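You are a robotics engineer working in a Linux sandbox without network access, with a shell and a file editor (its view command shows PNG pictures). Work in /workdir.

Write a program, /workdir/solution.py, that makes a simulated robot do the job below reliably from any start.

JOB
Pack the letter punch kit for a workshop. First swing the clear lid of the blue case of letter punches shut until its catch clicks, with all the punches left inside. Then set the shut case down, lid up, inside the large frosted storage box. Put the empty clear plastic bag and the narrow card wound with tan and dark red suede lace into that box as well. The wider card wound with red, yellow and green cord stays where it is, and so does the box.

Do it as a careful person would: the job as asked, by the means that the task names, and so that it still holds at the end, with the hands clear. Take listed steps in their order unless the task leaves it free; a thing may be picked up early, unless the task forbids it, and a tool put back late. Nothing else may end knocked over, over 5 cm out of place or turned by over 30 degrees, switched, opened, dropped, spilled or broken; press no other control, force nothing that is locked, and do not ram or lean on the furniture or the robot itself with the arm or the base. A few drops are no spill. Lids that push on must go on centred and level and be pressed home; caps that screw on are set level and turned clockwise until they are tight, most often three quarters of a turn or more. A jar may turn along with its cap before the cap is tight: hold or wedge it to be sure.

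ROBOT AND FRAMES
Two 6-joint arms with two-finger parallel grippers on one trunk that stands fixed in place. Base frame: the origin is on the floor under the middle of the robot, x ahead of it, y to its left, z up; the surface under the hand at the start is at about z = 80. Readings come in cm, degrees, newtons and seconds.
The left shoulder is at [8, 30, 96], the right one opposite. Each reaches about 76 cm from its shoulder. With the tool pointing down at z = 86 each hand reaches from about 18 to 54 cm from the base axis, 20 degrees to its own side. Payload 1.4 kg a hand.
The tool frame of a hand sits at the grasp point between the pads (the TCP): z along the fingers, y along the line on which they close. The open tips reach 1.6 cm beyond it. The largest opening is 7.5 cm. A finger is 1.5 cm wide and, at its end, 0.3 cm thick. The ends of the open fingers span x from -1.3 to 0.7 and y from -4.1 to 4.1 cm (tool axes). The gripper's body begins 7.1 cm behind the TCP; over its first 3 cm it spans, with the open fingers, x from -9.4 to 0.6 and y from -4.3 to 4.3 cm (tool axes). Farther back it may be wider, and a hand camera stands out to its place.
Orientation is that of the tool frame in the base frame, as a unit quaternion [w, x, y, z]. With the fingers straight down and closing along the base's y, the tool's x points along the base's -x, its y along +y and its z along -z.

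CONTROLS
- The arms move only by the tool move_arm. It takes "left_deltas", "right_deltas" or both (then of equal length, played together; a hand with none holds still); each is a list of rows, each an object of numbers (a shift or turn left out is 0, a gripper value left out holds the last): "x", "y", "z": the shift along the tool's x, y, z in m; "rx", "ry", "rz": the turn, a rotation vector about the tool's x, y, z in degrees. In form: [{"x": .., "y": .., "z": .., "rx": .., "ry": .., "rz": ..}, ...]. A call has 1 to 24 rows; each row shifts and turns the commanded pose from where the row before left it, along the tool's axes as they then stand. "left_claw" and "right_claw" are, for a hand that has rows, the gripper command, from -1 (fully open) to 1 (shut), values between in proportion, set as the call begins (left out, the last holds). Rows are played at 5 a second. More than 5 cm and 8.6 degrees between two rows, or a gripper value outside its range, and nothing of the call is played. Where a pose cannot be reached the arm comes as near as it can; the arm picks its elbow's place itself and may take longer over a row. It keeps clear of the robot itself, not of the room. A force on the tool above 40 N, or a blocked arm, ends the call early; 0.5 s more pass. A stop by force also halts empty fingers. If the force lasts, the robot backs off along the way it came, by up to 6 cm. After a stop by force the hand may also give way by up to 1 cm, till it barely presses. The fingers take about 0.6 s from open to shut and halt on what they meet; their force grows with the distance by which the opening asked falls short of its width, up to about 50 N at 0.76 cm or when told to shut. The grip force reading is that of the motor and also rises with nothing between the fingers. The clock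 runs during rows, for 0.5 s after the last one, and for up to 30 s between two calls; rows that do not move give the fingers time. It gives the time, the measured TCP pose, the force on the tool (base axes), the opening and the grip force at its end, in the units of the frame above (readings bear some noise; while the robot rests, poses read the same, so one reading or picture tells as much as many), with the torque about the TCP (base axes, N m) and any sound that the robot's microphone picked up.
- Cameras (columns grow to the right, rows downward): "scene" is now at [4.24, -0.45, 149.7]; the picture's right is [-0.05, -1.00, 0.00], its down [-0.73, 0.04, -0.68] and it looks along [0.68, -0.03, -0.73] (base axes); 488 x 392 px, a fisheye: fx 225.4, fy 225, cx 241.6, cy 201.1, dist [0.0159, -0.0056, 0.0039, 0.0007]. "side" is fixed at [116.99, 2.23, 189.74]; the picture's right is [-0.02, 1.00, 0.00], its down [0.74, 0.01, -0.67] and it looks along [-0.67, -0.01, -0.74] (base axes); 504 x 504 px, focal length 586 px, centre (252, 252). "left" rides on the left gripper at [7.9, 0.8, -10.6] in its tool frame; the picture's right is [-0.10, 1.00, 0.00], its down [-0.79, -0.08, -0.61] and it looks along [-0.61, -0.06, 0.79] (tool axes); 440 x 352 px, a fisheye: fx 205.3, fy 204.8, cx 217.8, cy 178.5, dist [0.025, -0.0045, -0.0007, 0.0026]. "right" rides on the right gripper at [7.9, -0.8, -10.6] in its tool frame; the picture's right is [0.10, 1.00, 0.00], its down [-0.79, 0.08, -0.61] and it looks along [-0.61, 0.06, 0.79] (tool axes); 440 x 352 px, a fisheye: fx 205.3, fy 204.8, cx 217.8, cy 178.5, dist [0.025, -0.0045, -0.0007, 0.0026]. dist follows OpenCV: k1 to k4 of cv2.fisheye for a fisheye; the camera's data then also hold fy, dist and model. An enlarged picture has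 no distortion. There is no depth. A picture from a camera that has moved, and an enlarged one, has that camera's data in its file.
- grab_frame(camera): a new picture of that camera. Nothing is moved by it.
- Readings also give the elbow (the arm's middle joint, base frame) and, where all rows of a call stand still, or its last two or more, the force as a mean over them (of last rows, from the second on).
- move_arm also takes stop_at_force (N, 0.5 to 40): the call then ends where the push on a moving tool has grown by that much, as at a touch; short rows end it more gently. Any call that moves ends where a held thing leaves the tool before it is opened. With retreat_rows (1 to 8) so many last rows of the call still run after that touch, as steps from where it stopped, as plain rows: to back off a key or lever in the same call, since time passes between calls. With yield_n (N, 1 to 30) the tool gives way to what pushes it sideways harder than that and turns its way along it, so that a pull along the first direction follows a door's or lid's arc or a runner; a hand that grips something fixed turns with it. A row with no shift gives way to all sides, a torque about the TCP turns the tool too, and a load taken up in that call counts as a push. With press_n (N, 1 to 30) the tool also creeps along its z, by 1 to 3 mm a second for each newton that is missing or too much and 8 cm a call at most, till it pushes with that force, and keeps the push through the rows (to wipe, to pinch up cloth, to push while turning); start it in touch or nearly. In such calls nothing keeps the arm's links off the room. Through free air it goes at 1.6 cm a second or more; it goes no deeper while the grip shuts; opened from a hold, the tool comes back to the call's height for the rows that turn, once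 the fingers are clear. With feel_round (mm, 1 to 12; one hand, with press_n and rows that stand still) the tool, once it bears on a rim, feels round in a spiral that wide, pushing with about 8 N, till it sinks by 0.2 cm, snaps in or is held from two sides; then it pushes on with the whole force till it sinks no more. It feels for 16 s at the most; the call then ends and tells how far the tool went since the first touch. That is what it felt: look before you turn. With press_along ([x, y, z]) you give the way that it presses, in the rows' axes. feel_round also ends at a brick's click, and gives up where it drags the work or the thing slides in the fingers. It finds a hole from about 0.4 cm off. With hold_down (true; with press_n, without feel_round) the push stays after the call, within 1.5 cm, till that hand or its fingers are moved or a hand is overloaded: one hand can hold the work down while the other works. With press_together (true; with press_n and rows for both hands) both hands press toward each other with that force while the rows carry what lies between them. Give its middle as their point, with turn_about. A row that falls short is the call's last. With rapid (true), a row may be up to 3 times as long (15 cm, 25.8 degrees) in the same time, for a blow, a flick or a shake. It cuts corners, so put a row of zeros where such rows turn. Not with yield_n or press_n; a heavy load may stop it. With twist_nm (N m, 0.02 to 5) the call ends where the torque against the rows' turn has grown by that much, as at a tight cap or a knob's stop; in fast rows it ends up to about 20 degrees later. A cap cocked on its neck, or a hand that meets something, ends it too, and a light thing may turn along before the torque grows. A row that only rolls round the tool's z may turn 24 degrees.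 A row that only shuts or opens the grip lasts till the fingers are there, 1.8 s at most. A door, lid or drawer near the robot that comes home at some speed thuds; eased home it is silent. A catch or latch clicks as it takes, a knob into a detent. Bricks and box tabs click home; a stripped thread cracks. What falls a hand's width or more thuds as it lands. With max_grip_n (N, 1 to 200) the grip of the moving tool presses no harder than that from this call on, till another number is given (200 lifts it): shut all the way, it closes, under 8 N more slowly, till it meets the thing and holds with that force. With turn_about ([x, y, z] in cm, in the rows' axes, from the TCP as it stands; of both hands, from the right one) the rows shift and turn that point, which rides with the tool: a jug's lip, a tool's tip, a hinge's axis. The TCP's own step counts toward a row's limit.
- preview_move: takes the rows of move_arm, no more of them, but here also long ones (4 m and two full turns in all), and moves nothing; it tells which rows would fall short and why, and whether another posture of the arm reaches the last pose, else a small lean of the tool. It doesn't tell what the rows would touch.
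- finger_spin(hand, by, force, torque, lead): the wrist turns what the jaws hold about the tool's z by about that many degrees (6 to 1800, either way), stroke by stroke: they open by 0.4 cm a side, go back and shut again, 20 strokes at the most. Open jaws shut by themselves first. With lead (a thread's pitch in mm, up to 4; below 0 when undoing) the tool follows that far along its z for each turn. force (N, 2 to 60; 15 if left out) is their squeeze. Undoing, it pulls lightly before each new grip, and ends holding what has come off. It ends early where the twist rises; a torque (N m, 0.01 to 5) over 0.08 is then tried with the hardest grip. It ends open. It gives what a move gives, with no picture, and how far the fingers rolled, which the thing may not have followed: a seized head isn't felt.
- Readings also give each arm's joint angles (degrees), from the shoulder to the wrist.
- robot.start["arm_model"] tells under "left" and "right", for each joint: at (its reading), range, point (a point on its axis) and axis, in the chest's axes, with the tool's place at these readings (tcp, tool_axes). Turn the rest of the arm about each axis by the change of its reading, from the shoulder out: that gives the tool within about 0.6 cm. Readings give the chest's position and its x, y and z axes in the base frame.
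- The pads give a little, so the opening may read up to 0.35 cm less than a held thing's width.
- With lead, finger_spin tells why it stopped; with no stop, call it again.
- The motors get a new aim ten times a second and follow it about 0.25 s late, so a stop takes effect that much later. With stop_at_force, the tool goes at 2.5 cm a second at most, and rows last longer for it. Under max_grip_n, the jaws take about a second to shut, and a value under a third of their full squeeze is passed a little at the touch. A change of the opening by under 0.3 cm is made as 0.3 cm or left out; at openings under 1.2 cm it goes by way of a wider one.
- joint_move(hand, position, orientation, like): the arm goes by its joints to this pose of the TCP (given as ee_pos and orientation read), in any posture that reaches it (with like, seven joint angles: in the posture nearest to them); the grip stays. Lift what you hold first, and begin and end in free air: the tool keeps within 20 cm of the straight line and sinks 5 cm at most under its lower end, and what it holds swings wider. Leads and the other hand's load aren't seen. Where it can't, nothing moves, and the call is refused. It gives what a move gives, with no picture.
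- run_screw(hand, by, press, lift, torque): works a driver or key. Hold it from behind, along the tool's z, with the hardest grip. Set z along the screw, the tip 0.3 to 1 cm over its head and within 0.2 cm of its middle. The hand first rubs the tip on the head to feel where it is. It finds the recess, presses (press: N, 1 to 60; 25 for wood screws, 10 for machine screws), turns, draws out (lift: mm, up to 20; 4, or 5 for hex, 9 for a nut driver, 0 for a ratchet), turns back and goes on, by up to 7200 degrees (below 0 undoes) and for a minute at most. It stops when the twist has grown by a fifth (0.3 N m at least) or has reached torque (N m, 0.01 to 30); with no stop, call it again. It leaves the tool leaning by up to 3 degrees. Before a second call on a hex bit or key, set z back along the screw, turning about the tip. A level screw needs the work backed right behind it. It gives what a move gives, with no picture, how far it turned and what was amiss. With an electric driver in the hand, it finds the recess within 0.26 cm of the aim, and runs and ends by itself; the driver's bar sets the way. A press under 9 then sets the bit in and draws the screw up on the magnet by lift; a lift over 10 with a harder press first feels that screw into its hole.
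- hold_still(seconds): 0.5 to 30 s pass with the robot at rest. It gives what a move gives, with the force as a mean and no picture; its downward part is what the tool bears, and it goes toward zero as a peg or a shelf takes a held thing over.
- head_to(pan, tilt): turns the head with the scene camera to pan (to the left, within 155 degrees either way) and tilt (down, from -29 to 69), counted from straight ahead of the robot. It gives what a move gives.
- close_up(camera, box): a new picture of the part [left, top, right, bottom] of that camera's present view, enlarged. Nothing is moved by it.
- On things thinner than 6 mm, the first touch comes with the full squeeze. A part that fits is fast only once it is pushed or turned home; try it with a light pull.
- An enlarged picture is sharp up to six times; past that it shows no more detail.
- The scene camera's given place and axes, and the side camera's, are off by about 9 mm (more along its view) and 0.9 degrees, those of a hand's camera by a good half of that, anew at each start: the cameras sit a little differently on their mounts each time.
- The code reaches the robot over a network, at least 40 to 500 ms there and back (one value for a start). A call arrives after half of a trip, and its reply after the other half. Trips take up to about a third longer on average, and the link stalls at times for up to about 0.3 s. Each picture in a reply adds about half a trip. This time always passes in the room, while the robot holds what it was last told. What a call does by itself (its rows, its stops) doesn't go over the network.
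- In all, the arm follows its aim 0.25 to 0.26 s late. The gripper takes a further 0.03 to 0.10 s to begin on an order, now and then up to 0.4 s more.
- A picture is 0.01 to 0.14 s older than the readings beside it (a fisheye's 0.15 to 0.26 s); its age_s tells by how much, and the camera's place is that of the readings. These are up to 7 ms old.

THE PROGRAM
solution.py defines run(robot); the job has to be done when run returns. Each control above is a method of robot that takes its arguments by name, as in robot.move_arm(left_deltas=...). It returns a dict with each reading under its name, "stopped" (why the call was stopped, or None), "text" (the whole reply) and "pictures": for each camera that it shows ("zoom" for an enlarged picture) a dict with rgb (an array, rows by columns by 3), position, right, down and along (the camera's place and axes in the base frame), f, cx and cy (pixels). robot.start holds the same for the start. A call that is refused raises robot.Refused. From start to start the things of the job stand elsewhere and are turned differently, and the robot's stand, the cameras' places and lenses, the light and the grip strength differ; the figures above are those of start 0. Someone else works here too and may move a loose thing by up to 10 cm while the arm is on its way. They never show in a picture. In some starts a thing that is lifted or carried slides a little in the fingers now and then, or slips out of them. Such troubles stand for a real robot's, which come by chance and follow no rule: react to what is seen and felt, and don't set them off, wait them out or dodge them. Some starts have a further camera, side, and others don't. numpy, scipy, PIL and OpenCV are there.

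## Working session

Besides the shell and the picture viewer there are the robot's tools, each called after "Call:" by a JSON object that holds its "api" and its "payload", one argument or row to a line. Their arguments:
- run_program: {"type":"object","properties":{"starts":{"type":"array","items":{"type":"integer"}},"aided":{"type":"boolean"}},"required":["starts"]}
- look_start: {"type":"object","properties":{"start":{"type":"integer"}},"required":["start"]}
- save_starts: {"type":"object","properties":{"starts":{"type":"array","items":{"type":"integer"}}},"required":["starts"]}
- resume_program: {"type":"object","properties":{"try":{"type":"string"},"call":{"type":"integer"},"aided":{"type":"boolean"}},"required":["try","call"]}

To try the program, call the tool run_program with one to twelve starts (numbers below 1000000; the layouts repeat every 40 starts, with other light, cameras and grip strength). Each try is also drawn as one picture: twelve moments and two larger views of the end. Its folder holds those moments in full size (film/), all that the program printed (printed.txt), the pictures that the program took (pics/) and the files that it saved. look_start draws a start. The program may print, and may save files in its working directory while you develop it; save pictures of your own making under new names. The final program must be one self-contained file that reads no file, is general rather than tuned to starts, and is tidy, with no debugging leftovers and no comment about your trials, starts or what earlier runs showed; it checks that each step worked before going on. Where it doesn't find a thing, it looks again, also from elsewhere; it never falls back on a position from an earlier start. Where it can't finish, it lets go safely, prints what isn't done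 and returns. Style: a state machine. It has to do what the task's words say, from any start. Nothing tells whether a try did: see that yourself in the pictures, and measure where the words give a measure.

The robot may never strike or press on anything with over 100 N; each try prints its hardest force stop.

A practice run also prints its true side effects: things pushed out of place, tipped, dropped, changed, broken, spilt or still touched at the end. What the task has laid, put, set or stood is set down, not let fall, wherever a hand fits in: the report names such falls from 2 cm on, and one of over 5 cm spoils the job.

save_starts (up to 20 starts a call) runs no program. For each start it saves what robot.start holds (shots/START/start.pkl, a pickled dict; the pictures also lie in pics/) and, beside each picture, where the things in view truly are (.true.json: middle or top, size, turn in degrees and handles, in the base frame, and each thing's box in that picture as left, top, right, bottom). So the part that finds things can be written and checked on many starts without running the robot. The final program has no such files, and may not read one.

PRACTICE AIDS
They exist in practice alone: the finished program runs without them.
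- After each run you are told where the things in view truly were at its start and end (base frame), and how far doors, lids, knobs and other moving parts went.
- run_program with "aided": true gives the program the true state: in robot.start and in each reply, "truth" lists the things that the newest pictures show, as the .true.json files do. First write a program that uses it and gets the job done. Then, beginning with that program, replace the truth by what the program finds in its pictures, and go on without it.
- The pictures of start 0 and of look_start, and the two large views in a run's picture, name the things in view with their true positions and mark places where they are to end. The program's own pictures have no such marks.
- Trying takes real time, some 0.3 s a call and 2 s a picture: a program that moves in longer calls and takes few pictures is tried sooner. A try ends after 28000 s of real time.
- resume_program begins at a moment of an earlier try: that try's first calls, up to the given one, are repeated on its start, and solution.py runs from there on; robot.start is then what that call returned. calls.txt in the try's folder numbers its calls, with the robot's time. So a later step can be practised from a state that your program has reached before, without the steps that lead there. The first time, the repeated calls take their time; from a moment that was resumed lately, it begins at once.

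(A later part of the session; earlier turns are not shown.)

```bash
cd /workdir; mkdir -p dev view; cat > dev/summ.py <<'E'
import json,pickle,glob,os,sys
for s in range(40):
    if not os.path.exists(f'shots/{s}/start.pkl'): continue
    d=pickle.load(open(f'shots/{s}/start.pkl','rb'))
    T={}
    for f in glob.glob(f'shots/{s}/pics/*.true.json'):
        for t in json.load(open(f))['things']:
            if t['name']=='letter punch' or 'top' in t: continue
            T[t['name']]=t
    print(s,list(d['pictures']),d['left_ee_pos'],d['right_ee_pos'],d['head pan, tilt'],d['chest position'])
    for n,t in sorted(T.items()):
        print('    ',n,{k:v for k,v in t.items() if k not in('name','box','moves','tilt')})
E
python3 dev/summ.py
```

```text
0 ['scene', 'right', 'left', 'side'] [39.68, 29.96, 88.65] [39.92, -30.06, 88.58] [-2.9, 46.9] [-0.0, -0.01, 95.99]
     clear cord bag {'centre': [42.5, 24.0, 81.2], 'corners': [[48.6, 27.2, 82.2], [40.1, 30.6, 80.4], [35.0, 20.1, 80.3], [44.8, 15.9, 81.0]], 'top_z': 84.6}
     frosted storage box {'centre': [37.9, -24.3, 85.2], 'size': [32.8, 17.3, 10.5], 'yaw': -93.0, 'foot_top_z': [80.0, 90.5]}
     letter punch case {'centre': [42.3, 5.0, 81.4], 'size': [16.6, 7.0, 2.8], 'yaw': -90.0, 'foot_top_z': [80.0, 82.8]}
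     punch case lid {'centre': [49.1, 5.0, 85.7], 'handles': [[48.4, 10.1, 89.9]], 'axis': [0.0, 1.0, 0.0], 'pivot': [46.2, 5.0, 82.6], 'now': 105.0, 'shut_open': [0.0, 105.0]}
     suede lace card {'centre': [33.9, 41.3, 81.2], 'size': [6.5, 11.1, 2.4], 'yaw': -62.0, 'foot_top_z': [80.0, 82.4]}
1 ['scene', 'right', 'left', 'side'] [39.92, 29.93, 88.57] [39.73, -30.12, 88.44] [5.6, 51.1] [-0.0, -0.03, 95.98]
     clear cord bag {'centre': [42.5, 24.0, 81.2], 'corners': [[48.6, 27.2, 82.2], [40.1, 30.6, 80.4], [35.0, 20.1, 80.3], [44.8, 15.9, 81.0]], 'top_z': 84.6}
     frosted storage box {'centre': [37.9, -22.9, 85.2], 'size': [32.8, 17.3, 10.5], 'yaw': 102.0, 'foot_top_z': [80.0, 90.5]}
     letter punch case {'centre': [42.3, 5.0, 81.4], 'size': [16.6, 7.0, 2.8], 'yaw': -90.0, 'foot_top_z': [80.0, 82.8]}
     punch case lid {'centre': [49.1, 5.0, 85.7], 'handles': [[48.4, 10.1, 89.9]], 'axis': [0.0, 1.0, 0.0], 'pivot': [46.2, 5.0, 82.6], 'now': 105.0, 'shut_open': [0.0, 105.0]}
     suede lace card {'centre': [46.4, 49.2, 81.2], 'size': [6.5, 11.1, 2.4], 'yaw': -132.0, 'foot_top_z': [80.0, 82.4]}
2 ['scene', 'right', 'left', 'side'] [39.68, 29.93, 88.6] [39.67, -29.72, 88.45] [-17.2, 68.8] [0.0, 0.01, 96.01]
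     clear cord bag {'centre': [42.5, 24.0, 81.2], 'corners': [[48.6, 27.2, 82.2], [40.1, 30.6, 80.4], [35.0, 20.1, 80.3], [44.8, 15.9, 81.0]], 'top_z': 84.6}
     frosted storage box {'centre': [40.8, -27.8, 85.2], 'size': [32.8, 17.3, 10.5], 'yaw': -91.0, 'foot_top_z': [80.0, 90.5]}
     letter punch case {'centre': [42.3, 5.0, 81.4], 'size': [16.6, 7.0, 2.8], 'yaw': -90.0, 'foot_top_z': [80.0, 82.8]}
     punch case lid {'centre': [49.1, 5.0, 85.7], 'handles': [[48.4, 10.1, 89.9]], 'axis': [0.0, 1.0, 0.0], 'pivot': [46.2, 5.0, 82.6], 'now': 105.0, 'shut_open': [0.0, 105.0]}
     suede lace card {'centre': [44.3, 43.9, 81.2], 'size': [6.5, 11.1, 2.4], 'yaw': -1.0, 'foot_top_z': [80.0, 82.4]}
3 ['scene', 'right', 'left', 'side'] [39.94, 30.02, 88.5] [39.88, -30.2, 88.41] [-5.8, 49.3] [-0.02, 0.02, 96.01]
     clear cord bag {'centre': [42.5, 4.0, 81.2], 'corners': [[48.6, 7.2, 82.2], [40.1, 10.6, 80.4], [35.0, 0.1, 80.3], [44.8, -4.1, 81.0]], 'top_z': 84.6}
     frosted storage box {'centre': [37.8, -55.5, 85.2], 'size': [32.8, 17.3, 10.5], 'yaw': 85.0, 'foot_top_z': [80.0, 90.5]}
     letter punch case {'centre': [42.3, -15.0, 81.4], 'size': [16.6, 7.0, 2.8], 'yaw': -90.0, 'foot_top_z': [80.0, 82.8]}
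     punch case lid {'centre': [49.1, -15.0, 85.7], 'handles': [[48.4, -9.9, 89.9]], 'axis': [0.0, 1.0, 0.0], 'pivot': [46.2, -15.0, 82.6], 'now': 105.0, 'shut_open': [0.0, 105.0]}
     suede lace card {'centre': [48.9, 23.7, 81.2], 'size': [6.5, 11.1, 2.4], 'yaw': 69.0, 'foot_top_z': [80.0, 82.4]}
4 ['scene', 'right', 'left', 'side'] [39.79, 29.82, 88.51] [39.64, -30.05, 88.41] [16.7, 68.8] [0.01, -0.0, 95.99]
     clear cord bag {'centre': [42.5, 24.0, 81.2], 'corners': [[48.6, 27.2, 82.2], [40.1, 30.6, 80.4], [35.0, 20.1, 80.3], [44.8, 15.9, 81.0]], 'top_z': 84.6}
     frosted storage box {'centre': [38.6, -25.6, 85.2], 'size': [32.8, 17.3, 10.5], 'yaw': -72.0, 'foot_top_z': [80.0, 90.5]}
     letter punch case {'centre': [42.3, 5.0, 81.4], 'size': [16.6, 7.0, 2.8], 'yaw': -90.0, 'foot_top_z': [80.0, 82.8]}
     punch case lid {'centre': [49.1, 5.0, 85.7], 'handles': [[48.4, 10.1, 89.9]], 'axis': [0.0, 1.0, 0.0], 'pivot': [46.2, 5.0, 82.6], 'now': 105.0, 'shut_open': [0.0, 105.0]}
     suede lace card {'centre': [50.0, 43.0, 81.2], 'size': [6.5, 11.1, 2.4], 'yaw': 178.0, 'foot_top_z': [80.0, 82.4]}
5 ['scene', 'right', 'left', 'side'] [39.68, 29.73, 88.52] [39.72, -30.11, 88.41] [-8.1, 44.8] [0.01, 0.01, 95.98]
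     clear cord bag {'centre': [42.5, 24.0, 81.2], 'corners': [[48.6, 27.2, 82.2], [40.1, 30.6, 80.4], [35.0, 20.1, 80.3], [44.8, 15.9, 81.0]], 'top_z': 84.6}
     frosted storage box {'centre': [39.5, -27.2, 85.2], 'size': [32.8, 17.3, 10.5], 'yaw': 106.0, 'foot_top_z': [80.0, 90.5]}
     letter punch case {'centre': [42.3, 5.0, 81.4], 'size': [16.6, 7.0, 2.8], 'yaw': -90.0, 'foot_top_z': [80.0, 82.8]}
     punch case lid {'centre': [49.1, 5.0, 85.7], 'handles': [[48.4, 10.1, 89.9]], 'axis': [0.0, 1.0, 0.0], 'pivot': [46.2, 5.0, 82.6], 'now': 105.0, 'shut_open': [0.0, 105.0]}
     suede lace card {'centre': [38.3, 45.8, 81.2], 'size': [6.5, 11.1, 2.4], 'yaw': -118.0, 'foot_top_z': [80.0, 82.4]}
6 ['scene', 'right', 'left', 'side'] [39.69, 30.26, 88.51] [30.71, -29.99, 88.41] [-10.3, 68.8] [-0.02, 0.0, 96.01]
     clear cord bag {'centre': [42.5, 14.0, 81.2], 'corners': [[48.6, 17.2, 82.2], [40.1, 20.6, 80.4], [35.0, 10.1, 80.3], [44.8, 5.9, 81.0]], 'top_z': 84.6}
     frosted storage box {'centre': [40.1, -44.4, 85.2], 'size': [32.8, 17.3, 10.5], 'yaw': -121.0, 'foot_top_z': [80.0, 90.5]}
     letter punch case {'centre': [42.3, -5.0, 81.4], 'size': [16.6, 7.0, 2.8], 'yaw': -90.0, 'foot_top_z': [80.0, 82.8]}
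     punch case lid {'centre': [49.1, -5.0, 85.7], 'handles': [[48.4, 0.1, 89.9]], 'axis': [0.0, 1.0, 0.0], 'pivot': [46.2, -5.0, 82.6], 'now': 105.0, 'shut_open': [0.0, 105.0]}
     suede lace card {'centre': [34.4, 28.0, 81.2], 'size': [6.5, 11.1, 2.4], 'yaw': 37.0, 'foot_top_z': [80.0, 82.4]}
7 ['scene', 'right', 'left', 'side'] [39.57, 30.03, 89.72] [39.87, -30.14, 88.57] [-7.7, 46.8] [0.01, -0.0, 96.0]
     clear cord bag {'centre': [42.5, 24.0, 81.2], 'corners': [[48.6, 27.2, 82.2], [40.1, 30.6, 80.4], [35.0, 20.1, 80.3], [44.8, 15.9, 81.0]], 'top_z': 84.6}
     frosted storage box {'centre': [37.7, -22.8, 85.2], 'size': [32.8, 17.3, 10.5], 'yaw': -86.0, 'foot_top_z': [80.0, 90.5]}
     letter punch case {'centre': [42.3, 5.0, 81.4], 'size': [16.6, 7.0, 2.8], 'yaw': -90.0, 'foot_top_z': [80.0, 82.8]}
     punch case lid {'centre': [49.1, 5.0, 85.7], 'handles': [[48.4, 10.1, 89.9]], 'axis': [0.0, 1.0, 0.0], 'pivot': [46.2, 5.0, 82.6], 'now': 105.0, 'shut_open': [0.0, 105.0]}
     suede lace card {'centre': [47.9, 49.5, 81.2], 'size': [6.5, 11.1, 2.4], 'yaw': -175.0, 'foot_top_z': [80.0, 82.4]}
8 ['scene', 'right', 'left', 'side'] [39.75, 29.81, 88.82] [39.85, -30.12, 88.62] [-20.7, 67.0] [0.01, 0.01, 95.98]
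     clear cord bag {'centre': [37.5, 19.0, 81.2], 'corners': [[43.6, 22.2, 82.2], [35.1, 25.6, 80.4], [30.0, 15.1, 80.3], [39.8, 10.9, 81.0]], 'top_z': 84.6}
     copper ring {'centre': [57.2, 44.5, 80.7], 'size': [2.2, 2.2, 0.6], 'yaw': -90.0, 'foot_top_z': [80.4, 81.0]}
     frosted storage box {'centre': [37.5, -28.4, 85.2], 'size': [32.8, 17.3, 10.5], 'yaw': 103.0, 'foot_top_z': [80.0, 90.5]}
     letter punch case {'centre': [37.3, 0.0, 81.4], 'size': [16.6, 7.0, 2.8], 'yaw': -90.0, 'foot_top_z': [80.0, 82.8]}
     punch case lid {'centre': [44.1, 0.0, 85.7], 'handles': [[43.4, 5.1, 89.9]], 'axis': [0.0, 1.0, 0.0], 'pivot': [41.2, 0.0, 82.6], 'now': 105.0, 'shut_open': [0.0, 105.0]}
     suede lace card {'centre': [31.4, 43.2, 81.2], 'size': [6.5, 11.1, 2.4], 'yaw': -143.0, 'foot_top_z': [80.0, 82.4]}
9 ['scene', 'right', 'left', 'side'] [39.79, 29.97, 88.72] [39.87, -29.96, 88.6] [20.1, 68.8] [-0.0, -0.02, 96.0]
     clear cord bag {'centre': [37.5, 24.0, 81.2], 'corners': [[43.6, 27.2, 82.2], [35.1, 30.6, 80.4], [30.0, 20.1, 80.3], [39.8, 15.9, 81.0]], 'top_z': 84.6}
     frosted storage box {'centre': [36.4, -28.3, 85.2], 'size': [32.8, 17.3, 10.5], 'yaw': -84.0, 'foot_top_z': [80.0, 90.5]}
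     letter punch case {'centre': [37.3, 5.0, 81.4], 'size': [16.6, 7.0, 2.8], 'yaw': -90.0, 'foot_top_z': [80.0, 82.8]}
     punch case lid {'centre': [44.1, 5.0, 85.7], 'handles': [[43.4, 10.1, 89.9]], 'axis': [0.0, 1.0, 0.0], 'pivot': [41.2, 5.0, 82.6], 'now': 105.0, 'shut_open': [0.0, 105.0]}
     suede lace card {'centre': [31.6, 43.2, 81.2], 'size': [6.5, 11.1, 2.4], 'yaw': 54.0, 'foot_top_z': [80.0, 82.4]}
10 ['scene', 'right', 'left', 'side'] [39.82, 30.13, 88.6] [39.73, -29.81, 88.5] [-9.5, 45.7] [0.01, -0.02, 96.01]
     clear cord bag {'centre': [47.5, 19.0, 81.2], 'corners': [[53.6, 22.2, 82.2], [45.1, 25.6, 80.4], [40.0, 15.1, 80.3], [49.8, 10.9, 81.0]], 'top_z': 84.6}
     frosted storage box {'centre': [45.6, -38.7, 85.2], 'size': [32.8, 17.3, 10.5], 'yaw': -79.0, 'foot_top_z': [80.0, 90.5]}
     letter punch case {'centre': [47.3, 0.0, 81.4], 'size': [16.6, 7.0, 2.8], 'yaw': -90.0, 'foot_top_z': [80.0, 82.8]}
     punch case lid {'centre': [54.1, 0.0, 85.7], 'handles': [[53.4, 5.1, 89.9]], 'axis': [0.0, 1.0, 0.0], 'pivot': [51.2, 0.0, 82.6], 'now': 105.0, 'shut_open': [0.0, 105.0]}
     suede lace card {'centre': [39.1, 42.3, 81.2], 'size': [6.5, 11.1, 2.4], 'yaw': 70.0, 'foot_top_z': [80.0, 82.4]}
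11 ['scene', 'right', 'left', 'side'] [39.36, 30.3, 88.72] [30.68, -29.98, 88.4] [-12.1, 66.5] [-0.01, 0.01, 95.99]
     clear cord bag {'centre': [47.5, 9.0, 81.2], 'corners': [[53.6, 12.2, 82.2], [45.1, 15.6, 80.4], [40.0, 5.1, 80.3], [49.8, 0.9, 81.0]], 'top_z': 84.6}
     frosted storage box {'centre': [45.4, -38.2, 85.2], 'size': [32.8, 17.3, 10.5], 'yaw': -109.0, 'foot_top_z': [80.0, 90.5]}
     letter punch case {'centre': [47.3, -10.0, 81.4], 'size': [16.6, 7.0, 2.8], 'yaw': -90.0, 'foot_top_z': [80.0, 82.8]}
     punch case lid {'centre': [54.1, -10.0, 85.7], 'handles': [[53.4, -4.9, 89.9]], 'axis': [0.0, 1.0, 0.0], 'pivot': [51.2, -10.0, 82.6], 'now': 105.0, 'shut_open': [0.0, 105.0]}
     suede lace card {'centre': [54.6, 29.3, 81.2], 'size': [6.5, 11.1, 2.4], 'yaw': 149.0, 'foot_top_z': [80.0, 82.4]}
12 ['scene', 'right', 'left', 'side'] [39.75, 30.01, 88.51] [39.76, -30.07, 88.43] [-4.0, 68.8] [0.01, -0.0, 96.02]
     clear cord bag {'centre': [42.5, 19.0, 81.2], 'corners': [[48.6, 22.2, 82.2], [40.1, 25.6, 80.4], [35.0, 15.1, 80.3], [44.8, 10.9, 81.0]], 'top_z': 84.6}
     frosted storage box {'centre': [39.7, -29.2, 85.2], 'size': [32.8, 17.3, 10.5], 'yaw': 88.0, 'foot_top_z': [80.0, 90.5]}
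     letter punch case {'centre': [42.3, 0.0, 81.4], 'size': [16.6, 7.0, 2.8], 'yaw': -90.0, 'foot_top_z': [80.0, 82.8]}
     punch case lid {'centre': [49.1, 0.0, 85.7], 'handles': [[48.4, 5.1, 89.9]], 'axis': [0.0, 1.0, 0.0], 'pivot': [46.2, 0.0, 82.6], 'now': 105.0, 'shut_open': [0.0, 105.0]}
     suede lace card {'centre': [47.8, 36.0, 81.2], 'size': [6.5, 11.1, 2.4], 'yaw': -115.0, 'foot_top_z': [80.0, 82.4]}
13 ['scene', 'right', 'left', 'side'] [39.61, 30.33, 88.78] [39.69, -29.93, 88.54] [14.1, 64.0] [0.0, -0.02, 95.99]
     clear cord bag {'centre': [37.5, 29.0, 81.2], 'corners': [[43.6, 32.2, 82.2], [35.1, 35.6, 80.4], [30.0, 25.1, 80.3], [39.8, 20.9, 81.0]], 'top_z': 84.6}
     frosted storage box {'centre': [37.5, -20.0, 85.2], 'size': [32.8, 17.3, 10.5], 'yaw': -90.0, 'foot_top_z': [80.0, 90.5]}
     letter punch case {'centre': [37.3, 10.0, 81.4], 'size': [16.6, 7.0, 2.8], 'yaw': -90.0, 'foot_top_z': [80.0, 82.8]}
     punch case lid {'centre': [44.1, 10.0, 85.7], 'handles': [[43.4, 15.1, 89.9]], 'axis': [0.0, 1.0, 0.0], 'pivot': [41.2, 10.0, 82.6], 'now': 105.0, 'shut_open': [0.0, 105.0]}
     suede lace card {'centre': [28.5, 49.0, 81.2], 'size': [6.5, 11.1, 2.4], 'yaw': 155.0, 'foot_top_z': [80.0, 82.4]}
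14 ['scene', 'right', 'left', 'side'] [39.83, 29.81, 88.63] [39.79, -30.14, 88.53] [7.0, 68.8] [0.0, 0.0, 96.02]
     clear cord bag {'centre': [42.5, 29.0, 81.2], 'corners': [[48.6, 32.2, 82.2], [40.1, 35.6, 80.4], [35.0, 25.1, 80.3], [44.8, 20.9, 81.0]], 'top_z': 84.6}
     frosted storage box {'centre': [39.9, -19.5, 85.2], 'size': [32.8, 17.3, 10.5], 'yaw': 119.0, 'foot_top_z': [80.0, 90.5]}
     letter punch case {'centre': [42.3, 10.0, 81.4], 'size': [16.6, 7.0, 2.8], 'yaw': -90.0, 'foot_top_z': [80.0, 82.8]}
     punch case lid {'centre': [49.1, 10.0, 85.7], 'handles': [[48.4, 15.1, 89.9]], 'axis': [0.0, 1.0, 0.0], 'pivot': [46.2, 10.0, 82.6], 'now': 105.0, 'shut_open': [0.0, 105.0]}
     suede lace card {'centre': [35.1, 55.6, 81.2], 'size': [6.5, 11.1, 2.4], 'yaw': 104.0, 'foot_top_z': [80.0, 82.4]}
15 ['scene', 'right', 'left', 'side'] [39.43, 29.74, 89.01] [39.69, -30.08, 88.43] [-11.7, 60.6] [-0.0, -0.01, 95.99]
     clear cord bag {'centre': [37.5, 19.0, 81.2], 'corners': [[43.6, 22.2, 82.2], [35.1, 25.6, 80.4], [30.0, 15.1, 80.3], [39.8, 10.9, 81.0]], 'top_z': 84.6}
     copper ring {'centre': [57.2, 44.5, 80.7], 'size': [2.2, 2.2, 0.6], 'yaw': -90.0, 'foot_top_z': [80.4, 81.0]}
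     frosted storage box {'centre': [37.5, -30.0, 85.2], 'size': [32.8, 17.3, 10.5], 'yaw': -90.0, 'foot_top_z': [80.0, 90.5]}
     letter punch case {'centre': [37.3, 0.0, 81.4], 'size': [16.6, 7.0, 2.8], 'yaw': -90.0, 'foot_top_z': [80.0, 82.8]}
     punch case lid {'centre': [44.1, 0.0, 85.7], 'handles': [[43.4, 5.1, 89.9]], 'axis': [0.0, 1.0, 0.0], 'pivot': [41.2, 0.0, 82.6], 'now': 105.0, 'shut_open': [0.0, 105.0]}
     suede lace card {'centre': [37.6, 36.9, 81.2], 'size': [6.5, 11.1, 2.4], 'yaw': -47.0, 'foot_top_z': [80.0, 82.4]}
16 ['scene', 'right', 'left', 'side'] [39.69, 29.99, 88.66] [39.88, -30.04, 88.55] [2.1, 68.8] [0.01, 0.01, 96.0]
     clear cord bag {'centre': [42.5, 24.0, 81.2], 'corners': [[48.6, 27.2, 82.2], [40.1, 30.6, 80.4], [35.0, 20.1, 80.3], [44.8, 15.9, 81.0]], 'top_z': 84.6}
     frosted storage box {'centre': [38.0, -22.7, 85.2], 'size': [32.8, 17.3, 10.5], 'yaw': 92.0, 'foot_top_z': [80.0, 90.5]}
     letter punch case {'centre': [42.3, 5.0, 81.4], 'size': [16.6, 7.0, 2.8], 'yaw': -90.0, 'foot_top_z': [80.0, 82.8]}
     punch case lid {'centre': [49.1, 5.0, 85.7], 'handles': [[48.4, 10.1, 89.9]], 'axis': [0.0, 1.0, 0.0], 'pivot': [46.2, 5.0, 82.6], 'now': 105.0, 'shut_open': [0.0, 105.0]}
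     suede lace card {'centre': [50.4, 46.6, 81.2], 'size': [6.5, 11.1, 2.4], 'yaw': -74.0, 'foot_top_z': [80.0, 82.4]}
17 ['scene', 'right', 'left', 'side'] [39.69, 29.96, 88.52] [39.66, -29.96, 88.31] [-2.0, 41.2] [-0.0, 0.0, 96.01]
     clear cord bag {'centre': [47.5, 19.0, 81.2], 'corners': [[53.6, 22.2, 82.2], [45.1, 25.6, 80.4], [40.0, 15.1, 80.3], [49.8, 10.9, 81.0]], 'top_z': 84.6}
     frosted storage box {'centre': [44.9, -30.1, 85.2], 'size': [32.8, 17.3, 10.5], 'yaw': -90.0, 'foot_top_z': [80.0, 90.5]}
     letter punch case {'centre': [47.3, 0.0, 81.4], 'size': [16.6, 7.0, 2.8], 'yaw': -90.0, 'foot_top_z': [80.0, 82.8]}
     punch case lid {'centre': [54.1, 0.0, 85.7], 'handles': [[53.4, 5.1, 89.9]], 'axis': [0.0, 1.0, 0.0], 'pivot': [51.2, 0.0, 82.6], 'now': 105.0, 'shut_open': [0.0, 105.0]}
     suede lace card {'centre': [39.2, 44.2, 81.2], 'size': [6.5, 11.1, 2.4], 'yaw': 96.0, 'foot_top_z': [80.0, 82.4]}
18 ['scene', 'right', 'left', 'side'] [39.8, 30.04, 88.43] [39.66, -30.15, 87.36] [-0.5, 68.8] [-0.01, 0.01, 95.99]
< truncated lines 112-128 >
..._open': [0.0, 105.0]}
     suede lace card {'centre': [40.9, 33.6, 81.2], 'size': [6.5, 11.1, 2.4], 'yaw': -180.0, 'foot_top_z': [80.0, 82.4]}
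21 ['scene', 'right', 'left', 'side'] [39.65, 30.06, 88.56] [30.64, -30.16, 88.46] [-8.3, 56.4] [-0.01, -0.03, 96.03]
     clear cord bag {'centre': [47.5, 24.0, 81.2], 'corners': [[53.6, 27.2, 82.2], [45.1, 30.6, 80.4], [40.0, 20.1, 80.3], [49.8, 15.9, 81.0]], 'top_z': 84.6}
     frosted storage box {'centre': [49.3, -28.9, 85.2], 'size': [32.8, 17.3, 10.5], 'yaw': -101.0, 'foot_top_z': [80.0, 90.5]}
     letter punch case {'centre': [47.3, 5.0, 81.4], 'size': [16.6, 7.0, 2.8], 'yaw': -90.0, 'foot_top_z': [80.0, 82.8]}
     punch case lid {'centre': [54.1, 5.0, 85.7], 'handles': [[53.4, 10.1, 89.9]], 'axis': [0.0, 1.0, 0.0], 'pivot': [51.2, 5.0, 82.6], 'now': 105.0, 'shut_open': [0.0, 105.0]}
     suede lace card {'centre': [42.5, 35.2, 81.2], 'size': [6.5, 11.1, 2.4], 'yaw': -88.0, 'foot_top_z': [80.0, 82.4]}
22 ['scene', 'right', 'left', 'side'] [39.95, 30.1, 88.54] [30.66, -29.97, 88.43] [-21.0, 47.9] [0.01, -0.0, 95.99]
     clear cord bag {'centre': [42.5, 4.0, 81.2], 'corners': [[48.6, 7.2, 82.2], [40.1, 10.6, 80.4], [35.0, 0.1, 80.3], [44.8, -4.1, 81.0]], 'top_z': 84.6}
     frosted storage box {'centre': [39.5, -51.9, 85.2], 'size': [32.8, 17.3, 10.5], 'yaw': 102.0, 'foot_top_z': [80.0, 90.5]}
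     letter punch case {'centre': [42.3, -15.0, 81.4], 'size': [16.6, 7.0, 2.8], 'yaw': -90.0, 'foot_top_z': [80.0, 82.8]}
     punch case lid {'centre': [49.1, -15.0, 85.7], 'handles': [[48.4, -9.9, 89.9]], 'axis': [0.0, 1.0, 0.0], 'pivot': [46.2, -15.0, 82.6], 'now': 105.0, 'shut_open': [0.0, 105.0]}
     suede lace card {'centre': [47.3, 22.2, 81.2], 'size': [6.5, 11.1, 2.4], 'yaw': -61.0, 'foot_top_z': [80.0, 82.4]}
23 ['scene', 'right', 'left', 'side'] [39.54, 30.16, 88.81] [49.54, -30.18, 87.15] [5.7, 68.8] [-0.0, 0.0, 96.0]
     clear cord bag {'centre': [42.5, 29.0, 81.2], 'corners': [[48.6, 32.2, 82.2], [40.1, 35.6, 80.4], [35.0, 25.1, 80.3], [44.8, 20.9, 81.0]], 'top_z': 84.6}
     frosted storage box {'centre': [37.2, -17.5, 85.2], 'size': [32.8, 17.3, 10.5], 'yaw': 94.0, 'foot_top_z': [80.0, 90.5]}
     letter punch case {'centre': [42.3, 10.0, 81.4], 'size': [16.6, 7.0, 2.8], 'yaw': -90.0, 'foot_top_z': [80.0, 82.8]}
     punch case lid {'centre': [49.1, 10.0, 85.7], 'handles': [[48.4, 15.1, 89.9]], 'axis': [0.0, 1.0, 0.0], 'pivot': [46.2, 10.0, 82.6], 'now': 105.0, 'shut_open': [0.0, 105.0]}
     suede lace card {'centre': [46.8, 52.7, 81.2], 'size': [6.5, 11.1, 2.4], 'yaw': 156.0, 'foot_top_z': [80.0, 82.4]}
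24 ['scene', 'right', 'left', 'side'] [39.72, 30.13, 88.61] [39.85, -29.8, 88.47] [9.5, 68.8] [-0.02, 0.01, 95.99]
     clear cord bag {'centre': [42.5, 24.0, 81.2], 'corners': [[48.6, 27.2, 82.2], [40.1, 30.6, 80.4], [35.0, 20.1, 80.3], [44.8, 15.9, 81.0]], 'top_z': 84.6}
     frosted storage box {'centre': [39.0, -28.8, 85.2], 'size': [32.8, 17.3, 10.5], 'yaw': 71.0, 'foot_top_z': [80.0, 90.5]}
     letter punch case {'centre': [42.3, 5.0, 81.4], 'size': [16.6, 7.0, 2.8], 'yaw': -90.0, 'foot_top_z': [80.0, 82.8]}
     punch case lid {'centre': [49.1, 5.0, 85.7], 'handles': [[48.4, 10.1, 89.9]], 'axis': [0.0, 1.0, 0.0], 'pivot': [46.2, 5.0, 82.6], 'now': 105.0, 'shut_open': [0.0, 105.0]}
     suede lace card {'centre': [45.8, 43.9, 81.2], 'size': [6.5, 11.1, 2.4], 'yaw': -146.0, 'foot_top_z': [80.0, 82.4]}
25 ['scene', 'right', 'left', 'side'] [39.86, 30.05, 88.55] [39.7, -30.08, 88.34] [-14.4, 58.5] [-0.01, 0.01, 96.0]
     clear cord bag {'centre': [42.5, 29.0, 81.2], 'corners': [[48.6, 32.2, 82.2], [40.1, 35.6, 80.4], [35.0, 25.1, 80.3], [44.8, 20.9, 81.0]], 'top_z': 84.6}
     frosted storage box {'centre': [42.5, -27.1, 85.2], 'size': [32.8, 17.3, 10.5], 'yaw': 103.0, 'foot_top_z': [80.0, 90.5]}
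     letter punch case {'centre': [42.3, 10.0, 81.4], 'size': [16.6, 7.0, 2.8], 'yaw': -90.0, 'foot_top_z': [80.0, 82.8]}
     punch case lid {'centre': [49.1, 10.0, 85.7], 'handles': [[48.4, 15.1, 89.9]], 'axis': [0.0, 1.0, 0.0], 'pivot': [46.2, 10.0, 82.6], 'now': 105.0, 'shut_open': [0.0, 105.0]}
     suede lace card {'centre': [47.3, 50.3, 81.2], 'size': [6.5, 11.1, 2.4], 'yaw': 50.0, 'foot_top_z': [80.0, 82.4]}
27 ['scene', 'right', 'left', 'side'] [39.8, 30.25, 88.52] [39.69, -29.97, 88.39] [-8.6, 58.6] [0.0, -0.0, 96.02]
     clear cord bag {'centre': [42.5, 24.0, 81.2], 'corners': [[48.6, 27.2, 82.2], [40.1, 30.6, 80.4], [35.0, 20.1, 80.3], [44.8, 15.9, 81.0]], 'top_z': 84.6}
     frosted storage box {'centre': [40.6, -32.1, 85.2], 'size': [32.8, 17.3, 10.5], 'yaw': -105.0, 'foot_top_z': [80.0, 90.5]}
     letter punch case {'centre': [42.3, 5.0, 81.4], 'size': [16.6, 7.0, 2.8], 'yaw': -90.0, 'foot_top_z': [80.0, 82.8]}
     punch case lid {'centre': [49.1, 5.0, 85.7], 'handles': [[48.4, 10.1, 89.9]], 'axis': [0.0, 1.0, 0.0], 'pivot': [46.2, 5.0, 82.6], 'now': 105.0, 'shut_open': [0.0, 105.0]}
     suede lace card {'centre': [44.3, 46.1, 81.2], 'size': [6.5, 11.1, 2.4], 'yaw': 115.0, 'foot_top_z': [80.0, 82.4]}
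28 ['scene', 'right', 'left', 'side'] [39.82, 29.94, 88.6] [39.81, -29.93, 88.56] [1.2, 62.7] [-0.02, 0.01, 95.99]
     clear cord bag {'centre': [42.5, 4.0, 81.2], 'corners': [[48.6, 7.2, 82.2], [40.1, 10.6, 80.4], [35.0, 0.1, 80.3], [44.8, -4.1, 81.0]], 'top_z': 84.6}
     frosted storage box {'centre': [40.5, -53.9, 85.2], 'size': [32.8, 17.3, 10.5], 'yaw': -72.0, 'foot_top_z': [80.0, 90.5]}
     letter punch case {'centre': [42.3, -15.0, 81.4], 'size': [16.6, 7.0, 2.8], 'yaw': -90.0, 'foot_top_z': [80.0, 82.8]}
     punch case lid {'centre': [49.1, -15.0, 85.7], 'handles': [[48.4, -9.9, 89.9]], 'axis': [0.0, 1.0, 0.0], 'pivot': [46.2, -15.0, 82.6], 'now': 105.0, 'shut_open': [0.0, 105.0]}
     suede lace card {'centre': [48.3, 20.7, 81.2], 'size': [6.5, 11.1, 2.4], 'yaw': 85.0, 'foot_top_z': [80.0, 82.4]}
29 ['scene', 'right', 'left', 'side'] [39.85, 29.92, 88.56] [30.64, -30.01, 88.45] [-6.4, 68.8] [-0.01, 0.01, 96.0]
     clear cord bag {'centre': [42.5, 19.0, 81.2], 'corners': [[48.6, 22.2, 82.2], [40.1, 25.6, 80.4], [35.0, 15.1, 80.3], [44.8, 10.9, 81.0]], 'top_z': 84.6}
     frosted storage box {'centre': [45.1, -43.3, 85.2], 'size': [32.8, 17.3, 10.5], 'yaw': -95.0, 'foot_top_z': [80.0, 90.5]}
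     letter punch case {'centre': [42.3, 0.0, 81.4], 'size': [16.6, 7.0, 2.8], 'yaw': -90.0, 'foot_top_z': [80.0, 82.8]}
     punch case lid {'centre': [49.1, 0.0, 85.7], 'handles': [[48.4, 5.1, 89.9]], 'axis': [0.0, 1.0, 0.0], 'pivot': [46.2, 0.0, 82.6], 'now': 105.0, 'shut_open': [0.0, 105.0]}
     suede lace card {'centre': [35.3, 44.9, 81.2], 'size': [6.5, 11.1, 2.4], 'yaw': 172.0, 'foot_top_z': [80.0, 82.4]}
30 ['scene', 'right', 'left', 'side'] [39.63, 30.01, 88.42] [39.76, -30.03, 88.29] [1.8, 48.0] [0.02, 0.01, 95.97]
     clear cord bag {'centre': [47.5, 19.0, 81.2], 'corners': [[53.6, 22.2, 82.2], [45.1, 25.6, 80.4], [40.0, 15.1, 80.3], [49.8, 10.9, 81.0]], 'top_z': 84.6}
     frosted storage box {'centre': [45.2, -38.2, 85.2], 'size': [32.8, 17.3, 10.5], 'yaw': -83.0, 'foot_top_z': [80.0, 90.5]}
     letter punch case {'centre': [47.3, 0.0, 81.4], 'size': [16.6, 7.0, 2.8], 'yaw': -90.0, 'foot_top_z': [80.0, 82.8]}
     punch case lid {'centre': [54.1, 0.0, 85.7], 'handles': [[53.4, 5.1, 89.9]], 'axis': [0.0, 1.0, 0.0], 'pivot': [51.2, 0.0, 82.6], 'now': 105.0, 'shut_open': [0.0, 105.0]}
     suede lace card {'centre': [50.1, 43.1, 81.2], 'size': [6.5, 11.1, 2.4], 'yaw': 21.0, 'foot_top_z': [80.0, 82.4]}
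31 ['scene', 'right', 'left', 'side'] [39.86, 30.19, 88.77] [31.15, -29.99, 88.71] [-4.9, 46.2] [-0.01, -0.01, 95.99]
     clear cord bag {'centre': [37.5, 24.0, 81.2], 'corners': [[43.6, 27.2, 82.2], [35.1, 30.6, 80.4], [30.0, 20.1, 80.3], [39.8, 15.9, 81.0]], 'top_z': 84.6}
     frosted storage box {'centre': [38.0, -23.5, 85.2], 'size': [32.8, 17.3, 10.5], 'yaw': -102.0, 'foot_top_z': [80.0, 90.5]}
     letter punch case {'centre': [37.3, 5.0, 81.4], 'size': [16.6, 7.0, 2.8], 'yaw': -90.0, 'foot_top_z': [80.0, 82.8]}
     punch case lid {'centre': [44.1, 5.0, 85.7], 'handles': [[43.4, 10.1, 89.9]], 'axis': [0.0, 1.0, 0.0], 'pivot': [41.2, 5.0, 82.6], 'now': 105.0, 'shut_open': [0.0, 105.0]}
     suede lace card {'centre': [39.0, 43.8, 81.2], 'size': [6.5, 11.1, 2.4], 'yaw': -159.0, 'foot_top_z': [80.0, 82.4]}
32 ['scene', 'right', 'left', 'side'] [39.41, 30.07, 89.17] [30.33, -30.05, 88.38] [8.9, 50.9] [0.01, -0.01, 95.99]
     clear cord bag {'centre': [47.5, 19.0, 81.2], 'corners': [[53.6, 22.2, 82.2], [45.1, 25.6, 80.4], [40.0, 15.1, 80.3], [49.8, 10.9, 81.0]], 'top_z': 84.6}
     frosted storage box {'centre': [46.9, -31.8, 85.2], 'size': [32.8, 17.3, 10.5], 'yaw': -109.0, 'foot_top_z': [80.0, 90.5]}
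     letter punch case {'centre': [47.3, 0.0, 81.4], 'size': [16.6, 7.0, 2.8], 'yaw': -90.0, 'foot_top_z': [80.0, 82.8]}
     punch case lid {'centre': [54.1, 0.0, 85.7], 'handles': [[53.4, 5.1, 89.9]], 'axis': [0.0, 1.0, 0.0], 'pivot': [51.2, 0.0, 82.6], 'now': 105.0, 'shut_open': [0.0, 105.0]}
     suede lace card {'centre': [50.8, 41.1, 81.2], 'size': [6.5, 11.1, 2.4], 'yaw': 105.0, 'foot_top_z': [80.0, 82.4]}
33 ['scene', 'right', 'left', 'side'] [39.6, 29.73, 88.56] [39.77, -30.19, 88.51] [-11.1, 49.5] [-0.0, -0.02, 96.02]
     clear cord bag {'centre': [37.5, 29.0, 81.2], 'corners': [[43.6, 32.2, 82.2], [35.1, 35.6, 80.4], [30.0, 25.1, 80.3], [39.8, 20.9, 81.0]], 'top_z': 84.6}
     frosted storage box {'centre': [37.9, -26.0, 85.2], 'size': [32.8, 17.3, 10.5], 'yaw': -81.0, 'foot_top_z': [80.0, 90.5]}
     letter punch case {'centre': [37.3, 10.0, 81.4], 'size': [16.6, 7.0, 2.8], 'yaw': -90.0, 'foot_top_z': [80.0, 82.8]}
     punch case lid {'centre': [44.1, 10.0, 85.7], 'handles': [[43.4, 15.1, 89.9]], 'axis': [0.0, 1.0, 0.0], 'pivot': [41.2, 10.0, 82.6], 'now': 105.0, 'shut_open': [0.0, 105.0]}
     suede lace card {'centre': [36.4, 40.7, 81.2], 'size': [6.5, 11.1, 2.4], 'yaw': -85.0, 'foot_top_z': [80.0, 82.4]}
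34 ['scene', 'right', 'left', 'side'] [39.45, 29.97, 89.24] [39.88, -30.07, 88.43] [5.3, 68.8] [0.01, 0.0, 96.0]
     clear cord bag {'centre': [42.5, 24.0, 81.2], 'corners': [[48.6, 27.2, 82.2], [40.1, 30.6, 80.4], [35.0, 20.1, 80.3], [44.8, 15.9, 81.0]], 'top_z': 84.6}
     frosted storage box {'centre': [39.3, -31.4, 85.2], 'size': [32.8, 17.3, 10.5], 'yaw': 103.0, 'foot_top_z': [80.0, 90.5]}
     letter punch case {'centre': [42.3, 5.0, 81.4], 'size': [16.6, 7.0, 2.8], 'yaw': -90.0, 'foot_top_z': [80.0, 82.8]}
     punch case lid {'centre': [49.1, 5.0, 85.7], 'handles': [[48.4, 10.1, 89.9]], 'axis': [0.0, 1.0, 0.0], 'pivot': [46.2, 5.0, 82.6], 'now': 105.0, 'shut_open': [0.0, 105.0]}
     suede lace card {'centre': [40.5, 50.1, 81.2], 'size': [6.5, 11.1, 2.4], 'yaw': 49.0, 'foot_top_z': [80.0, 82.4]}
35 ['scene', 'right', 'left', 'side'] [39.35, 29.77, 89.24] [39.94, -30.08, 88.57] [3.4, 62.6] [0.0, -0.0, 96.01]
     clear cord bag {'centre': [37.5, 19.0, 81.2], 'corners': [[43.6, 22.2, 82.2], [35.1, 25.6, 80.4], [30.0, 15.1, 80.3], [39.8, 10.9, 81.0]], 'top_z': 84.6}
     frosted storage box {'centre': [36.9, -27.8, 85.2], 'size': [32.8, 17.3, 10.5], 'yaw': -79.0, 'foot_top_z': [80.0, 90.5]}
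     letter punch case {'centre': [37.3, 0.0, 81.4], 'size': [16.6, 7.0, 2.8], 'yaw': -90.0, 'foot_top_z': [80.0, 82.8]}
     punch case lid {'centre': [44.1, 0.0, 85.7], 'handles': [[43.4, 5.1, 89.9]], 'axis': [0.0, 1.0, 0.0], 'pivot': [41.2, 0.0, 82.6], 'now': 105.0, 'shut_open': [0.0, 105.0]}
     suede lace card {'centre': [39.6, 31.5, 81.2], 'size': [6.5, 11.1, 2.4], 'yaw': -101.0, 'foot_top_z': [80.0, 82.4]}
36 ['scene', 'right', 'left', 'side'] [39.87, 30.04, 88.56] [39.71, -30.11, 88.39] [7.4, 44.1] [0.0, 0.02, 96.0]
     clear cord bag {'centre': [42.5, 24.0, 81.2], 'corners': [[48.6, 27.2, 82.2], [40.1, 30.6, 80.4], [35.0, 20.1, 80.3], [44.8, 15.9, 81.0]], 'top_z': 84.6}
     frosted storage box {'centre': [45.2, -26.4, 85.2], 'size': [32.8, 17.3, 10.5], 'yaw': 95.0, 'foot_top_z': [80.0, 90.5]}
     letter punch case {'centre': [42.3, 5.0, 81.4], 'size': [16.6, 7.0, 2.8], 'yaw': -90.0, 'foot_top_z': [80.0, 82.8]}
     punch case lid {'centre': [49.1, 5.0, 85.7], 'handles': [[48.4, 10.1, 89.9]], 'axis': [0.0, 1.0, 0.0], 'pivot': [46.2, 5.0, 82.6], 'now': 105.0, 'shut_open': [0.0, 105.0]}
     suede lace card {'centre': [37.9, 49.1, 81.2], 'size': [6.5, 11.1, 2.4], 'yaw': -125.0, 'foot_top_z': [80.0, 82.4]}
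37 ['scene', 'right', 'left', 'side'] [39.85, 29.82, 88.66] [39.8, -29.77, 88.55] [-11.2, 48.0] [0.01, 0.02, 96.01]
     clear cord bag {'centre': [42.5, 24.0, 81.2], 'corners': [[48.6, 27.2, 82.2], [40.1, 30.6, 80.4], [35.0, 20.1, 80.3], [44.8, 15.9, 81.0]], 'top_z': 84.6}
     frosted storage box {'centre': [37.2, -22.7, 85.2], 'size': [32.8, 17.3, 10.5], 'yaw': -86.0, 'foot_top_z': [80.0, 90.5]}
     letter punch case {'centre': [42.3, 5.0, 81.4], 'size': [16.6, 7.0, 2.8], 'yaw': -90.0, 'foot_top_z': [80.0, 82.8]}
     punch case lid {'centre': [49.1, 5.0, 85.7], 'handles': [[48.4, 10.1, 89.9]], 'axis': [0.0, 1.0, 0.0], 'pivot': [46.2, 5.0, 82.6], 'now': 105.0, 'shut_open': [0.0, 105.0]}
     suede lace card {'centre': [48.4, 50.3, 81.2], 'size': [6.5, 11.1, 2.4], 'yaw': -80.0, 'foot_top_z': [80.0, 82.4]}
38 ['scene', 'right', 'left', 'side'] [39.34, 29.89, 89.36] [30.69, -30.01, 88.45] [5.7, 47.8] [-0.0, 0.01, 95.98]
     clear cord bag {'centre': [47.5, 19.0, 81.2], 'corners': [[53.6, 22.2, 82.2], [45.1, 25.6, 80.4], [40.0, 15.1, 80.3], [49.8, 10.9, 81.0]], 'top_z': 84.6}
     frosted storage box {'centre': [48.7, -32.0, 85.2], 'size': [32.8, 17.3, 10.5], 'yaw': -97.0, 'foot_top_z': [80.0, 90.5]}
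     letter punch case {'centre': [47.3, 0.0, 81.4], 'size': [16.6, 7.0, 2.8], 'yaw': -90.0, 'foot_top_z': [80.0, 82.8]}
     punch case lid {'centre': [54.1, 0.0, 85.7], 'handles': [[53.4, 5.1, 89.9]], 'axis': [0.0, 1.0, 0.0], 'pivot': [51.2, 0.0, 82.6], 'now': 105.0, 'shut_open': [0.0, 105.0]}
     suede lace card {'centre': [43.7, 38.8, 81.2], 'size': [6.5, 11.1, 2.4], 'yaw': -39.0, 'foot_top_z': [80.0, 82.4]}
39 ['scene', 'right', 'left', 'side'] [39.83, 30.29, 88.69] [39.83, -29.93, 88.56] [-0.3, 65.8] [-0.0, -0.01, 95.98]
     clear cord bag {'centre': [42.5, 24.0, 81.2], 'corners': [[48.6, 27.2, 82.2], [40.1, 30.6, 80.4], [35.0, 20.1, 80.3], [44.8, 15.9, 81.0]], 'top_z': 84.6}
     frosted storage box {'centre': [39.8, -25.3, 85.2], 'size': [32.8, 17.3, 10.5], 'yaw': -88.0, 'foot_top_z': [80.0, 90.5]}
     letter punch case {'centre': [42.3, 5.0, 81.4], 'size': [16.6, 7.0, 2.8], 'yaw': -90.0, 'foot_top_z': [80.0, 82.8]}
     punch case lid {'centre': [49.1, 5.0, 85.7], 'handles': [[48.4, 10.1, 89.9]], 'axis': [0.0, 1.0, 0.0], 'pivot': [46.2, 5.0, 82.6], 'now': 105.0, 'shut_open': [0.0, 105.0]}
     suede lace card {'centre': [37.9, 48.1, 81.2], 'size': [6.5, 11.1, 2.4], 'yaw': -123.0, 'foot_top_z': [80.0, 82.4]}
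```

```bash
cd /workdir; cat > dev/mont.py <<'E'
import sys,cv2,numpy as np
def mont(files,out,cols=3,scale=1.0,crop=None,labels=None):
    ims=[]
    for i,f in enumerate(files):
        im=cv2.imread(f) if isinstance(f,str) else f
        if crop: im=im[crop[1]:crop[3],crop[0]:crop[2]]
        im=cv2.resize(im,None,fx=scale,fy=scale,interpolation=cv2.INTER_CUBIC)
        lab=labels[i] if labels else (f[-28:] if isinstance(f,str) else '')
        cv2.putText(im,str(lab),(3,14),0,0.45,(0,255,255),1)
        ims.append(im)
    h=max(i.shape[0] for i in ims);w=max(i.shape[1] for i in ims)
    rows=(len(ims)+cols-1)//cols
    M=np.zeros((rows*h,cols*w,3),np.uint8)
    for k,i in enumerate(ims): M[k//cols*h:k//cols*h+i.shape[0],k%cols*w:k%cols*w+i.shape[1]]=i
    cv2.imwrite(out,M)
if __name__=='__main__':
    mont(sys.argv[4:],sys.argv[1],int(sys.argv[2]),float(sys.argv[3]))
E
python3 dev/mont.py view/a.png 3 1.0 shots/{0,1,3,6,8,11,14,23,32}/pics/000_scene.png
python3 dev/mont.py view/b.png 2 1.6 shots/0/pics/000_{left,side}.png
```

```text
(no output)
```

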